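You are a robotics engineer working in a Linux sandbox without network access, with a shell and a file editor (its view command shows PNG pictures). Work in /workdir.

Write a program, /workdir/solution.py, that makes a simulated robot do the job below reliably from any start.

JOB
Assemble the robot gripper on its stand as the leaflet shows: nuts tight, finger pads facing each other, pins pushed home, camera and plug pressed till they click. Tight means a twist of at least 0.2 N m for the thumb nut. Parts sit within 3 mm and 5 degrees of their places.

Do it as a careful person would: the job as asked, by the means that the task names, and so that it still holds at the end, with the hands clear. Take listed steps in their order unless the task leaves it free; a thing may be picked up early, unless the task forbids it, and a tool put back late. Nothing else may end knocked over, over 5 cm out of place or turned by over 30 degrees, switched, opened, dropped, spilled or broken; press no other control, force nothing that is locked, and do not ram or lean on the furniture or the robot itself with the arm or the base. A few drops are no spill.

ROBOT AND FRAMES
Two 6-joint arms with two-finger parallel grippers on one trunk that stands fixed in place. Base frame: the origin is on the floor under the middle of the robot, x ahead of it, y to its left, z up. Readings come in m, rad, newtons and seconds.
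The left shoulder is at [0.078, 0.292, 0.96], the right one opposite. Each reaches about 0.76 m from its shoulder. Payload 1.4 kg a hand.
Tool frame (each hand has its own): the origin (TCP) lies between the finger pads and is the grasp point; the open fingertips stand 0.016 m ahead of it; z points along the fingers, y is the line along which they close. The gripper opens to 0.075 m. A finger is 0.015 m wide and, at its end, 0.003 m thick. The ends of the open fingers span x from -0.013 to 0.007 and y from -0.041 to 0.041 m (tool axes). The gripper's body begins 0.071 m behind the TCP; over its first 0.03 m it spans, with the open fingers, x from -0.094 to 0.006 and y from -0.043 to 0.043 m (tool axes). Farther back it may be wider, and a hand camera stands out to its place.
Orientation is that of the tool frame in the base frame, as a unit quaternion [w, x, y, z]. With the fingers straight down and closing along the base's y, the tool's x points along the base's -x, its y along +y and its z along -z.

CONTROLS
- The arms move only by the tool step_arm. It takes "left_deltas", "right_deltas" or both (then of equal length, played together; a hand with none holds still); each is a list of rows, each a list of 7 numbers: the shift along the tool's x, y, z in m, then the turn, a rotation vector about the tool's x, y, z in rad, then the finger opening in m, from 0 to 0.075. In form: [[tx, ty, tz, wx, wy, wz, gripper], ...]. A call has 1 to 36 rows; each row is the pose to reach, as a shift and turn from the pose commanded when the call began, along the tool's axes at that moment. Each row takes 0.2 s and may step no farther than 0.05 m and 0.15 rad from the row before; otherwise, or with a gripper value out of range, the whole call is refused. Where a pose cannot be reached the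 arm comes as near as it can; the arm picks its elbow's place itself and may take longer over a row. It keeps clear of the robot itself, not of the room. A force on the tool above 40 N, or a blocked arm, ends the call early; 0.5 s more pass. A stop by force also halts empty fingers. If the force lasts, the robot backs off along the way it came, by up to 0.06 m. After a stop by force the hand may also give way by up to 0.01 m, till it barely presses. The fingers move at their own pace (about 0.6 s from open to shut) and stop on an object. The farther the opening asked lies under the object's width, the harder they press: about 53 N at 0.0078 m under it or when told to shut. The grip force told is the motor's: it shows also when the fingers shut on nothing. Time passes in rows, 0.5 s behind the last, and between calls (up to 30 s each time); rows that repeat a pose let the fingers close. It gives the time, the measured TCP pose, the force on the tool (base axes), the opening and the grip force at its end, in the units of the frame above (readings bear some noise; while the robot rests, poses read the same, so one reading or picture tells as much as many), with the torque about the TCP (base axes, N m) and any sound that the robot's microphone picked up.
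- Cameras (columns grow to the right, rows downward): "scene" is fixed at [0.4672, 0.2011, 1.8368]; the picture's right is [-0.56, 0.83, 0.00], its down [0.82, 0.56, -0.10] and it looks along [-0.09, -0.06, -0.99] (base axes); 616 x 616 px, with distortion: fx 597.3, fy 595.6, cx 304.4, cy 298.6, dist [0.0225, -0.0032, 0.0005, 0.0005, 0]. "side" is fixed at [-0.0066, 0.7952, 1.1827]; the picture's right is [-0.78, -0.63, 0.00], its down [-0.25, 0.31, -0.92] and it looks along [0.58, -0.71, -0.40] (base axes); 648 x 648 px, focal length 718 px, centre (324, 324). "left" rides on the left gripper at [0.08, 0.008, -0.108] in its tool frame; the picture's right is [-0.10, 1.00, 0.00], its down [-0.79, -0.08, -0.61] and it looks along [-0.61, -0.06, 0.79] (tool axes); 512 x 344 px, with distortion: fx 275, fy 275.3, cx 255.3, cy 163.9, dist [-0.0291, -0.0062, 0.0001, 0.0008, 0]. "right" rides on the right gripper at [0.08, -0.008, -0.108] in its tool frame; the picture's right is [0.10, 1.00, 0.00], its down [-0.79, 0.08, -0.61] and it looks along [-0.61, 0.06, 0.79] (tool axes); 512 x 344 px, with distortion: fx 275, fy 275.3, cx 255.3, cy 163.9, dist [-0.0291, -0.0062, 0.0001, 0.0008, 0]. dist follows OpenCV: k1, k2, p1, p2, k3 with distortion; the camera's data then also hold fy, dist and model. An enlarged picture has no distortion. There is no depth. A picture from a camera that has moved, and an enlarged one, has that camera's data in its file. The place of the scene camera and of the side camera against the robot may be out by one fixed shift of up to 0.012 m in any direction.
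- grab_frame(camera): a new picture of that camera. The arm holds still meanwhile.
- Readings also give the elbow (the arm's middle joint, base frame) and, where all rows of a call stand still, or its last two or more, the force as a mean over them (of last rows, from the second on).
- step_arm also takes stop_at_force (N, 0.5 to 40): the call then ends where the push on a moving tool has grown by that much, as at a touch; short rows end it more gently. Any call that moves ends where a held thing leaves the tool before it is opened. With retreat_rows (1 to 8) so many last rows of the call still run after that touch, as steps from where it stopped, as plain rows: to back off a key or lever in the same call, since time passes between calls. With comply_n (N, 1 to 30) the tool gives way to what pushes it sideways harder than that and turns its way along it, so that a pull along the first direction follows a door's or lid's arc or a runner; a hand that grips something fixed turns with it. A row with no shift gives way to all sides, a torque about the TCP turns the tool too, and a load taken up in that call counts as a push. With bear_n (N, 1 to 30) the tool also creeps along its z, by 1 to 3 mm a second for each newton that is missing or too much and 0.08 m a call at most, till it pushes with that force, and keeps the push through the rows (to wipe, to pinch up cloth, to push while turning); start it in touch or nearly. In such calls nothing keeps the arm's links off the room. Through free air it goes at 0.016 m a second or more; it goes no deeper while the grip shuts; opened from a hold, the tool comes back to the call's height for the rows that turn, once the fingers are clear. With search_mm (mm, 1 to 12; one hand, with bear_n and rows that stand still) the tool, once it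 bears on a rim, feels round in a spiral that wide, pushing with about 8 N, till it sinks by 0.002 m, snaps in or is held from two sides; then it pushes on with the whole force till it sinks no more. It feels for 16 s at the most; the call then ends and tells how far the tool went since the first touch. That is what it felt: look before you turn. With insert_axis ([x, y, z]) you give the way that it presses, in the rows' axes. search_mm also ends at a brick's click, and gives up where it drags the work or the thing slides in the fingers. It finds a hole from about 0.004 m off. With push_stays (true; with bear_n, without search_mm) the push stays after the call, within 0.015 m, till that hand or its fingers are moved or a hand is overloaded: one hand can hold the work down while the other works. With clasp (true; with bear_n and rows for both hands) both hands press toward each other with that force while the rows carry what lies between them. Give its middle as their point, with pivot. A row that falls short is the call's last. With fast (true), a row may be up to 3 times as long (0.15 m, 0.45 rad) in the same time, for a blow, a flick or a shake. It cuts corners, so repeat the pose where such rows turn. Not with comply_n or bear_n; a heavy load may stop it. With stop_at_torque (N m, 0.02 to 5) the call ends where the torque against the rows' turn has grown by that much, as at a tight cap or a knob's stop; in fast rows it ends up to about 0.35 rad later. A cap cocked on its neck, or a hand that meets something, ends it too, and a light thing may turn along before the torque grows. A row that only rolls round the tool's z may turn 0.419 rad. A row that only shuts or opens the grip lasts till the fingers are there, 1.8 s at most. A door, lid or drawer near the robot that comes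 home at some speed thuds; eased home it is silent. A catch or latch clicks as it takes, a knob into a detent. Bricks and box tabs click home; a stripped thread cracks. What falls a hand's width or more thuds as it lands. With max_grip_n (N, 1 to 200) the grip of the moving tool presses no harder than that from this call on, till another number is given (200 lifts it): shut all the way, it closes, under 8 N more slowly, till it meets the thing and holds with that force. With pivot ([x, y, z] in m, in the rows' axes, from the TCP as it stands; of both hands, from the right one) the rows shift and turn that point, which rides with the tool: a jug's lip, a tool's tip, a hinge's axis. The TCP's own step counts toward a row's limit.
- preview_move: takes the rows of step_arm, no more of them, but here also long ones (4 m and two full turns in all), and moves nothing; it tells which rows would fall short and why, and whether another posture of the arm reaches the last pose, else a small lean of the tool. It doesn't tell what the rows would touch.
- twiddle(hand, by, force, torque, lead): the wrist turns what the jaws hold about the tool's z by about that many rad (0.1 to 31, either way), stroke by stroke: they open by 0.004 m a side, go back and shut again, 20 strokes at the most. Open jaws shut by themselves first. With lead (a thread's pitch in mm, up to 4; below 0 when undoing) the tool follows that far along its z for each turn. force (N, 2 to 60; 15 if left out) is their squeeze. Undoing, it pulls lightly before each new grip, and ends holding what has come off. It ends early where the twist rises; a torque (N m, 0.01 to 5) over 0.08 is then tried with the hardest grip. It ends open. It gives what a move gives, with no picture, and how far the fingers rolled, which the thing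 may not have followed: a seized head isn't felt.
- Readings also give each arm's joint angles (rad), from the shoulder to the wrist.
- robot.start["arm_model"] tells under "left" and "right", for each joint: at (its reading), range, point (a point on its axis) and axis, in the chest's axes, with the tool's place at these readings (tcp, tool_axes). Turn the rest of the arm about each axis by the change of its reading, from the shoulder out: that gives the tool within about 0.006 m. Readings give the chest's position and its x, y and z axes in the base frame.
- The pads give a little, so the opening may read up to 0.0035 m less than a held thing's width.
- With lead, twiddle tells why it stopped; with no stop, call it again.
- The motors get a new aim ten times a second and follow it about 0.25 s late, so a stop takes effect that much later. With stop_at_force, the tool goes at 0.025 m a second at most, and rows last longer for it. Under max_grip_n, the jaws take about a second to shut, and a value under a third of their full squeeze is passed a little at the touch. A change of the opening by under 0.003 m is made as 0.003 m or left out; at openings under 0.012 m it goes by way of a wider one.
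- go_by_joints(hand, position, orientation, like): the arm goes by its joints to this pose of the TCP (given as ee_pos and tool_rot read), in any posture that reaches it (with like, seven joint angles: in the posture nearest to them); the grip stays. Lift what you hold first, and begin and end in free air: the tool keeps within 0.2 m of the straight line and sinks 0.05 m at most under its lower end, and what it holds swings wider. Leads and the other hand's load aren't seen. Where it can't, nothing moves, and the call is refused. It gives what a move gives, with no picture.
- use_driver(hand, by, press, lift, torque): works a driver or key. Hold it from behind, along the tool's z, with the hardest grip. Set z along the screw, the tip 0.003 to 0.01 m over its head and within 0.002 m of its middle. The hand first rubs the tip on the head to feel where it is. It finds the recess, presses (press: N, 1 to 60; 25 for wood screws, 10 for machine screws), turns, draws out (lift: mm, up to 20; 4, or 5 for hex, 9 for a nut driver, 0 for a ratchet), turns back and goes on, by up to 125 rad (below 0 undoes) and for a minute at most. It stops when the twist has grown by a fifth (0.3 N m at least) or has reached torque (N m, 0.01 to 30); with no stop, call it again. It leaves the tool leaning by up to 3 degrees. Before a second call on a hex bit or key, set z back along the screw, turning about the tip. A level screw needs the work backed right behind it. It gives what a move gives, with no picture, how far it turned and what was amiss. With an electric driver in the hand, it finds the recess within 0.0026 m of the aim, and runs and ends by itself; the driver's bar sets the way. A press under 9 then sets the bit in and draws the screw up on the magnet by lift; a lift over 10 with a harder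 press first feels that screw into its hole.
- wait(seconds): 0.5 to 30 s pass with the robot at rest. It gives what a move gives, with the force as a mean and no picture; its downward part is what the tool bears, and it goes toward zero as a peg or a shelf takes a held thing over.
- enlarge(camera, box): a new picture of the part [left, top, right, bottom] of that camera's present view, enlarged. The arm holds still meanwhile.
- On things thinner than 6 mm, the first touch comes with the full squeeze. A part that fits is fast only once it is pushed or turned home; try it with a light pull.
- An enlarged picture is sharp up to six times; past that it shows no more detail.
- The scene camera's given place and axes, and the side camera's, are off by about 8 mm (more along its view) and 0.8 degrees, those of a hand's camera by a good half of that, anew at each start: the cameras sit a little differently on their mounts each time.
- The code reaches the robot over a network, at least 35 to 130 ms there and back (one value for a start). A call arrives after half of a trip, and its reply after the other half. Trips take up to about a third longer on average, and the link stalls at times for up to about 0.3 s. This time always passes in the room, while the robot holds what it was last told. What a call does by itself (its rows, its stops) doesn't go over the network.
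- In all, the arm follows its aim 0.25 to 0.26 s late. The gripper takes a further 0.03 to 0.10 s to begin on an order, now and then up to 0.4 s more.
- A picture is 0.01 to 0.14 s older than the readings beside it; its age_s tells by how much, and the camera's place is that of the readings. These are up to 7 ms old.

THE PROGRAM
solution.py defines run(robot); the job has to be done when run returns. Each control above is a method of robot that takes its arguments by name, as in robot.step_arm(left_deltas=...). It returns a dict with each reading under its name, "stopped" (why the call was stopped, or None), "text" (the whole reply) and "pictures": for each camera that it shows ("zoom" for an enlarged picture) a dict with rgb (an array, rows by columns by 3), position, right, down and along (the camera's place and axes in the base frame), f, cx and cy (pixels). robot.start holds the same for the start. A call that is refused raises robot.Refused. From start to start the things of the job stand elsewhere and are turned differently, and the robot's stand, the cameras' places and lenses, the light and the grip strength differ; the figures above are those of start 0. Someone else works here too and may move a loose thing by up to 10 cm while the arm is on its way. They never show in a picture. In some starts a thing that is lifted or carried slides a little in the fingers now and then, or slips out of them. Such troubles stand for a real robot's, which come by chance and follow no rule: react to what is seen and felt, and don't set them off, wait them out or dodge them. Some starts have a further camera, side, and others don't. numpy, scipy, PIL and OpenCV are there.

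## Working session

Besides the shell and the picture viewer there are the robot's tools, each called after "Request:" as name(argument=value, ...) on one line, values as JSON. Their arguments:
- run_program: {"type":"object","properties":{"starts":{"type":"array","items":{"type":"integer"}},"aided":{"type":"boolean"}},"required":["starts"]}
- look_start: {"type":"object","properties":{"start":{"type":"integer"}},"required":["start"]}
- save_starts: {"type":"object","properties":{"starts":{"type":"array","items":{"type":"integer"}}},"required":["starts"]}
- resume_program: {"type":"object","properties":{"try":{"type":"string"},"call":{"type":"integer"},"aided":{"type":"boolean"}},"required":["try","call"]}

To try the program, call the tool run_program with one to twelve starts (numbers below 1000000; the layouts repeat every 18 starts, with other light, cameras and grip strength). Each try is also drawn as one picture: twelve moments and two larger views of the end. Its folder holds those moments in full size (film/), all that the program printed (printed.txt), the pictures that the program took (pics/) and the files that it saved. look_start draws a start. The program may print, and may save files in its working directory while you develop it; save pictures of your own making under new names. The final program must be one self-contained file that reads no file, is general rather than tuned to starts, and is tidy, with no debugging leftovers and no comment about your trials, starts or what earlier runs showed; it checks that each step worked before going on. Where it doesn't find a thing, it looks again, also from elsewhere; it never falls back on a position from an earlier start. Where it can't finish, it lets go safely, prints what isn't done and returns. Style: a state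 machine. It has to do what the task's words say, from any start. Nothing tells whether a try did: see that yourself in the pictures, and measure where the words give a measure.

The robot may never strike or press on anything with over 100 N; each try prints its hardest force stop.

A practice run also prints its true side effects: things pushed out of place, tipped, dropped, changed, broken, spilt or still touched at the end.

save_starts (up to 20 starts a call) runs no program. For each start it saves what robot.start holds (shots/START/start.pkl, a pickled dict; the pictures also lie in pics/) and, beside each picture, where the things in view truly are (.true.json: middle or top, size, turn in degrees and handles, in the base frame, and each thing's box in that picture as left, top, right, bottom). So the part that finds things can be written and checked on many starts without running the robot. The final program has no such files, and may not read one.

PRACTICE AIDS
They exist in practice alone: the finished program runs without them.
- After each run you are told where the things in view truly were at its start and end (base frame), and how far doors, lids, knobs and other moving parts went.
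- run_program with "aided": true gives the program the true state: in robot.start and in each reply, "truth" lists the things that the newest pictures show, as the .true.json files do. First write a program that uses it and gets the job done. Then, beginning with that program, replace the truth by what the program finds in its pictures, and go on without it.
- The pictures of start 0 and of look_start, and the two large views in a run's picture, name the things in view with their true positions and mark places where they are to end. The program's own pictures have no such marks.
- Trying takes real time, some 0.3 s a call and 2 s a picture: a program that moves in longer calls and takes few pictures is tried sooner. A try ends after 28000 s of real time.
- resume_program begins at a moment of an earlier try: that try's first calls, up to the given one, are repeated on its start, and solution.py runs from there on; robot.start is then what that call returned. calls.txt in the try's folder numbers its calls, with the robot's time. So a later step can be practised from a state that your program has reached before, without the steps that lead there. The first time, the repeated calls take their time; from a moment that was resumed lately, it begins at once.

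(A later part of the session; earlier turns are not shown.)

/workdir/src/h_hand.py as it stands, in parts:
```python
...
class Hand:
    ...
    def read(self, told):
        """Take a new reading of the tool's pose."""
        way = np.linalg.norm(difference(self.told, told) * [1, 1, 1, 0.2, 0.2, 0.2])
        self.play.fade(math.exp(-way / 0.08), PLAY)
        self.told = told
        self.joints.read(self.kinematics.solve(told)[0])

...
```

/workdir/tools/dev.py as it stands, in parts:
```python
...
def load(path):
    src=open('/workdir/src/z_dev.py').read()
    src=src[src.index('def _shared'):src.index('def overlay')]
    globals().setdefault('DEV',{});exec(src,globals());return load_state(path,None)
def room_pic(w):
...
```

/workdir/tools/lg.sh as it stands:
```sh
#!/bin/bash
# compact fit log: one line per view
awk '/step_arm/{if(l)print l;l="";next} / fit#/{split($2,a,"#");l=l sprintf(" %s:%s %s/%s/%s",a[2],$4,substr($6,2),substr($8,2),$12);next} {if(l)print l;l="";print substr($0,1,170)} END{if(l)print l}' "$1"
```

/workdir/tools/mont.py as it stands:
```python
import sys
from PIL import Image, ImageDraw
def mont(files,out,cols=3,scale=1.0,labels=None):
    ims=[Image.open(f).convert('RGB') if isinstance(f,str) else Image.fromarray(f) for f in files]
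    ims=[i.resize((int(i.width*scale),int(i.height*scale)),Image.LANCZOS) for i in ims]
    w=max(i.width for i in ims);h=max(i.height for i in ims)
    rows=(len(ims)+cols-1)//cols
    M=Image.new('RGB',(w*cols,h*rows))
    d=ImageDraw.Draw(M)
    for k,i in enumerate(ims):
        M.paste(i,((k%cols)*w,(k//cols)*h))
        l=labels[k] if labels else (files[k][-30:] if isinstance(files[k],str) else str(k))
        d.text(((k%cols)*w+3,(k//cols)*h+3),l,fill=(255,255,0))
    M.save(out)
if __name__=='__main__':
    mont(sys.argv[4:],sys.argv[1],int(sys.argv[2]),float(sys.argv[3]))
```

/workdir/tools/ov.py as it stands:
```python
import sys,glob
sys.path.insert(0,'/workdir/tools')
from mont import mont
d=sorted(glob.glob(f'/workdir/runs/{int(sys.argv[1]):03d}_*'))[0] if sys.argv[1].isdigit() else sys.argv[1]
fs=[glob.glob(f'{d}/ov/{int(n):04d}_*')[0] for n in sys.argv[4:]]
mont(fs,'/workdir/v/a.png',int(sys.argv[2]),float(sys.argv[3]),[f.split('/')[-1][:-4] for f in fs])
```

```bash
cd /workdir; export OMP_NUM_THREADS=1 OPENBLAS_NUM_THREADS=1; for s in 0 8; do tools/lg.sh runs/011_start$s/log.txt | cut -c1-330; done; cat > /tmp/a.py <<'E'
exec(open('tools/dev.py').read())
mont([room_pic(load(glob.glob(f'runs/011_start{s}/ck*')[0]).world) for s in (0,8)],'v/a.png',2)
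E
python3 /tmp/a.py
```

```text
[10|14] cand scene stand 0.58 [0.484 0.109]
 1:stand0 .62/.89/5
[14|19] cand scene bracket 0.72 [ 0.385 -0.041]
 2:bracket1 .89/.00/9
[14|21] cand scene body 0.77 [0.432 0.264]
 3:body2 .74/.98/1
[21|30] cand scene tray 0.87 [0.535 0.312] | plate 0.52 [0.402 0.422] | plate 0.37 [0.684 0.318] | plate 0.36 [ 0.627 -0.304]
 4:tray3 .87/.00/1 5:plate4 .61/.99/6
[29|40] cand scene camera 0.62 [0.552 0.172]
 6:camera5 .63/.00/0
[34|46] cand scene pin 0.78 [ 0.561 -0.071] | pin 0.76 [ 0.563 -0.012]
 7:pin6 .81/.95/0 8:pin7 .79/.98/0
[40|53] cand scene nut 0.55 [ 0.374 -0.552] | holder 0.47 [ 0.508 -0.137] | nut 0.44 [0.362 0.257] | nut 0.41 [ 0.554 -0.132]
 9:nut8 .71/.93/0 10:holder9 .61/.65/0 11:nut10 .52/.60/0 12:nut11 .51/.71/0
[42|56] cand scene plug 0.56 [ 0.504 -0.205]
 13:plug12 .67/.73/0
[47|64] cand scene finger 0.80 [0.41  0.127] | finger 0.57 [0.696 0.404] | finger 0.35 [0.447 0.004]
 14:finger13 .77/.00/0 15:finger14 .65/.81/0
 16:jaws .93/.00/2 17:stand0 .76/.79/1 18:bracket1 .81/.00/3 19:body2 .62/.70/27 20:tray3 .71/.81/6 21:plate4 .71/.58/11 22:camera5 .51/.95/2 23:pin6 .85/.97/9 24:pin7 .90/.92/1 25:holder9 .49/.45/6 26:nut10 .53/.00/1 27:nut11 .71/.00/1 28:plug12 .58/.82/1 29:finger13 .57/.76/1
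 30:jaws .86/.00/1 31:stand0 .79/.70/4 32:bracket1 .76/.00/2 33:camera5 .53/.83/11 34:pin6 .79/.89/0 35:pin7 .79/.87/0 36:holder9 .43/.44/6 37:nut11 .79/.00/0 38:plug12 .69/.77/0 39:finger13 .67/.91/2
 40:jaws .89/.00/0 41:stand0 .79/.85/2 42:body2 .77/.77/6 43:tray3 .65/.76/1 44:plate4 .67/.64/3 45:camera5 .39/.94/0 46:nut10 .65/.94/0 47:finger14 .55/.84/8
 48:jaws .86/.00/4 49:stand0 .69/.75/1 50:bracket1 .77/.00/1 51:body2 .65/.62/2 52:tray3 .64/.76/1 53:plate4 .62/.43/1 54:camera5 .48/.00/1 55:pin6 .68/.98/1 56:pin7 .81/.94/0 57:holder9 .27/.44/3 58:nut10 .64/.00/0 59:nut11 .75/.00/0 60:plug12 .63/.77/1 61:finger13 .50/.76/1 62:finger14 .53/.75/6
 63:jaws .87/.00/1 64:stand0 .69/.70/2 65:body2 .71/.92/2 66:tray3 .58/.74/8 67:plate4 .55/.44/4 68:camera5 .59/.89/1 69:nut9 .68/.00/2 70:finger12 .71/.75/0 71:finger13 .38/.87/0
 72:jaws .83/.00/0 73:stand0 .68/.73/1 74:bracket1 .80/.00/1 75:camera5 .31/.00/1 76:pin6 .66/.99/0 77:pin7 .76/.98/0 78:nut8 .47/.74/26 79:nut10 .69/.00/4 80:plug11 .63/.77/1 81:finger12 .59/.83/3
[122|121] stand [0.484 0.11  0.762] yaw -90.5 up [ 0. -0.  1.] trust 1.28 label 0.00
[122|121] camera bracket [ 0.386 -0.041  0.725] yaw 2.5 up [ 0. -0.  1.] trust 1.61 label 0.00
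[122|121] gripper body [0.431 0.262 0.753] yaw -99.6 up [-0. -0.  1.] trust 0.77 label 1.42
[122|121] tray [0.534 0.31  0.725] yaw -90.7 up [0.   0.01 1.  ] trust 0.68 label 0.00
[122|121] spacer plate [0.402 0.419 0.726] yaw 172.0 up [-0.   -0.01  1.  ] trust 0.20 label 0.00
[122|121] wrist camera [0.551 0.171 0.736] yaw -168.3 up [ 0.    1.   -0.02] trust 0.21 label 0.00
[122|121] lock pin [ 0.56  -0.071  0.728] yaw -103.9 up [-0.    1.    0.01] trust 1.34 label 0.00
[122|121] lock pin [ 0.562 -0.012  0.727] yaw -71.1 up [-0.    1.    0.01] trust 1.53 label 0.00
[122|121] thumb nut [ 0.373 -0.554  0.732] yaw 0.1 up [ 0. -0.  1.] trust 0.06 label 0.00
[122|121] thumb nut [0.362 0.256 0.733] yaw 0.9 up [ 0. -0.  1.] trust 0.79 label 0.00
[122|121] thumb nut [ 0.554 -0.132  0.733] yaw -0.8 up [-0.  0.  1.] trust 1.27 label 0.00
[122|121] link plug [ 0.503 -0.206  0.728] yaw -145.5 up [-0.  1. -0.] trust 0.57 label 0.00
[122|121] padded finger [0.41  0.126 0.754] yaw 140.8 up [0. 0. 1.] trust 0.64 label 0.00
[122|121] padded finger [0.694 0.403 0.754] yaw 162.1 up [-0.01 -0.01  1.  ] trust 0.08 label 0.00
[122|121] left off [0.224 0.538 0.671 1.076 1.631 2.569] tool [-0.084  0.347  0.296] cam [1.19 0.3  1.98]
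[122|121] right off [-0.018  0.986 -0.659 -0.043  2.395  1.287] tool [-0.011  0.17  -0.21 ] cam [-3.536  2.003  0.748]
[12|16] cand scene stand 0.56 [0.491 0.098]
 1:stand0 .73/.59/0
[12|17] cand scene bracket 0.72 [ 0.387 -0.109]
 2:bracket1 .82/.94/2
[15|23] cand scene body 0.20 [ 0.504 -0.478]
 3:body2 .09/.81/4
[21|31] cand scene plate 0.56 [0.368 0.283] | plate 0.49 [ 0.686 -0.093] | tray 0.46 [0.54  0.297] | plate 0.40 [ 0.637 -0.314]
 4:plate3 .53/.99/26 5:tray4 .69/.46/1
[30|42] cand scene camera 0.51 [0.565 0.153]
 6:camera5 .51/.99/0
[36|49] cand scene pin 0.70 [ 0.567 -0.044] | pin 0.46 [ 0.495 -0.062]
 7:pin6 .78/.84/0 8:pin7 .54/.76/0
[46|59] cand scene nut 0.56 [0.46  0.216] | holder 0.44 [ 0.515 -0.149] | holder 0.36 [ 0.629 -0.1  ]
 9:nut8 .72/.00/0 10:holder9 .64/.51/0
[48|61] cand scene plug 0.64 [ 0.544 -0.201]
 11:plug10 .75/.74/0
[56|72] cand scene finger 0.54 [0.468 0.299] | finger 0.50 [0.566 0.069]
 12:finger11 .61/.81/0 13:finger12 .58/.84/0
 14:jaws .90/.00/7 15:stand0 .76/.76/2 16:bracket1 .78/.00/2 17:plate3 .61/.50/46 18:tray4 .64/.55/3 19:camera5 .47/.77/3 20:pin6 .92/.97/1 21:pin7 .88/.93/1 22:nut8 .60/.00/5 23:holder9 .45/.39/11 24:plug10 .74/.70/3 25:finger11 .53/.56/1 26:finger12 .65/.83/3
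 27:jaws .90/.00/0 28:stand0 .79/.69/2 29:bracket1 .70/.99/4 30:body2 .11/.59/1 31:camera4 .51/.85/1 32:pin5 .86/.94/0 33:pin6 .81/.87/1 34:holder8 .51/.38/8 35:plug9 .74/.69/0 36:finger11 .65/.85/1
 37:jaws .91/.00/0 38:stand0 .75/.82/2 39:tray2 .63/.60/1 40:camera3 .37/.78/1 41:nut6 .70/.00/1 42:finger9 .62/.68/0 43:finger10 .66/.79/2
 44:jaws .96/.00/3 45:stand0 .70/.74/1 46:bracket1 .82/.00/3 47:tray2 .64/.54/1 48:camera3 .38/.00/1 49:pin4 .73/.97/1 50:pin5 .76/.98/0 51:nut6 .65/.99/1 52:holder7 .39/.39/4 53:plug8 .79/.77/1 54:finger9 .72/.68/0 55:finger10 .64/.81/0
 56:jaws .85/.00/2 57:stand0 .77/.72/2 58:tray2 .64/.53/1 59:camera3 .59/.96/0 60:nut6 .72/.99/0 61:finger8 .55/.65/0 62:finger9 .58/.82/0
 63:jaws .89/.00/1 64:stand0 .73/.80/3 65:bracket1 .79/.00/1 66:camera3 .29/.99/0 67:pin4 .75/.98/0 68:pin5 .71/.95/0 69:plug7 .82/.77/0 70:finger9 .61/.80/0
[121|124] stand [0.491 0.098 0.762] yaw -90.3 up [-0. -0.  1.] trust 1.35 label 0.00
[121|124] camera bracket [ 0.387 -0.109  0.725] yaw -94.8 up [-0.  0.  1.] trust 1.52 label 0.00
[121|124] tray [0.54  0.299 0.726] yaw -90.6 up [0.01 0.01 1.  ] trust 0.21 label 0.00
[121|124] wrist camera [0.565 0.153 0.736] yaw -155.2 up [-0.01  1.    0.01] trust -0.05 label 0.00
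[121|124] lock pin [ 0.567 -0.043  0.727] yaw -109.3 up [0.   1.   0.01] trust 1.37 label 0.00
[121|124] lock pin [ 0.495 -0.061  0.728] yaw -95.1 up [-0.    1.    0.01] trust 1.36 label 0.00
[121|124] thumb nut [0.46  0.216 0.733] yaw 3.9 up [-0. -0.  1.] trust 1.08 label 0.00
[121|124] link plug [ 0.545 -0.2    0.727] yaw 6.8 up [-0.    1.    0.01] trust 0.97 label 0.00
[121|124] padded finger [0.468 0.299 0.754] yaw 49.8 up [0.01 0.   1.  ] trust 0.26 label 0.00
[121|124] padded finger [0.565 0.069 0.754] yaw -107.3 up [-0.    0.01  1.  ] trust 0.87 label 0.00
[121|124] left off [ 0.046  0.18   1.019  4.029 -0.34  -2.129] tool [ 0.053  0.064 -0.129] cam [-5.061  0.395 -4.603]
[121|124] right off [-0.174  0.631  0.746  0.932 -1.931  2.964] tool [-0.259  0.022  0.623] cam [-3.466 -3.034 -5.879]
```

View /workdir/v/a.png

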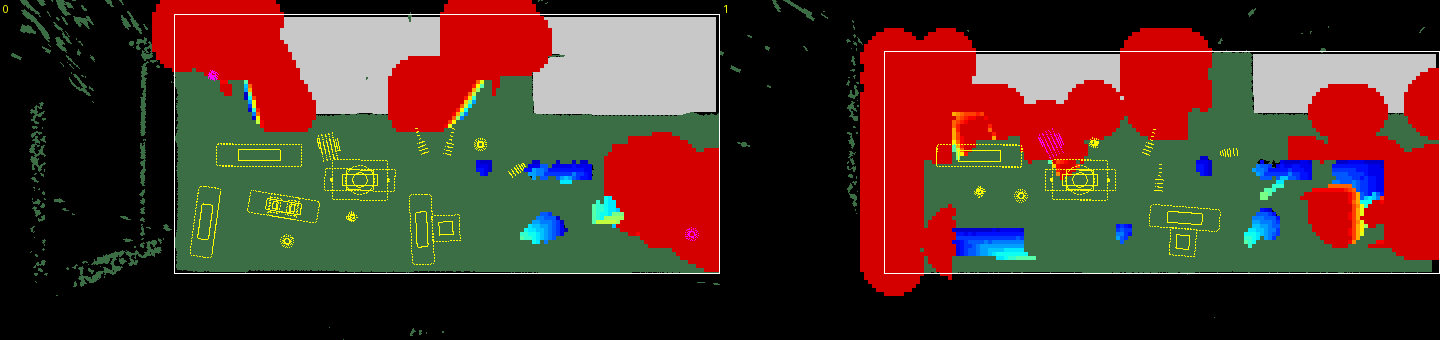

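```bash
cd /workdir; python3 tools/ov.py runs/011_start8 4 0.9 4 17 19 40 48 59 66 25
```

```text
(no output)
```

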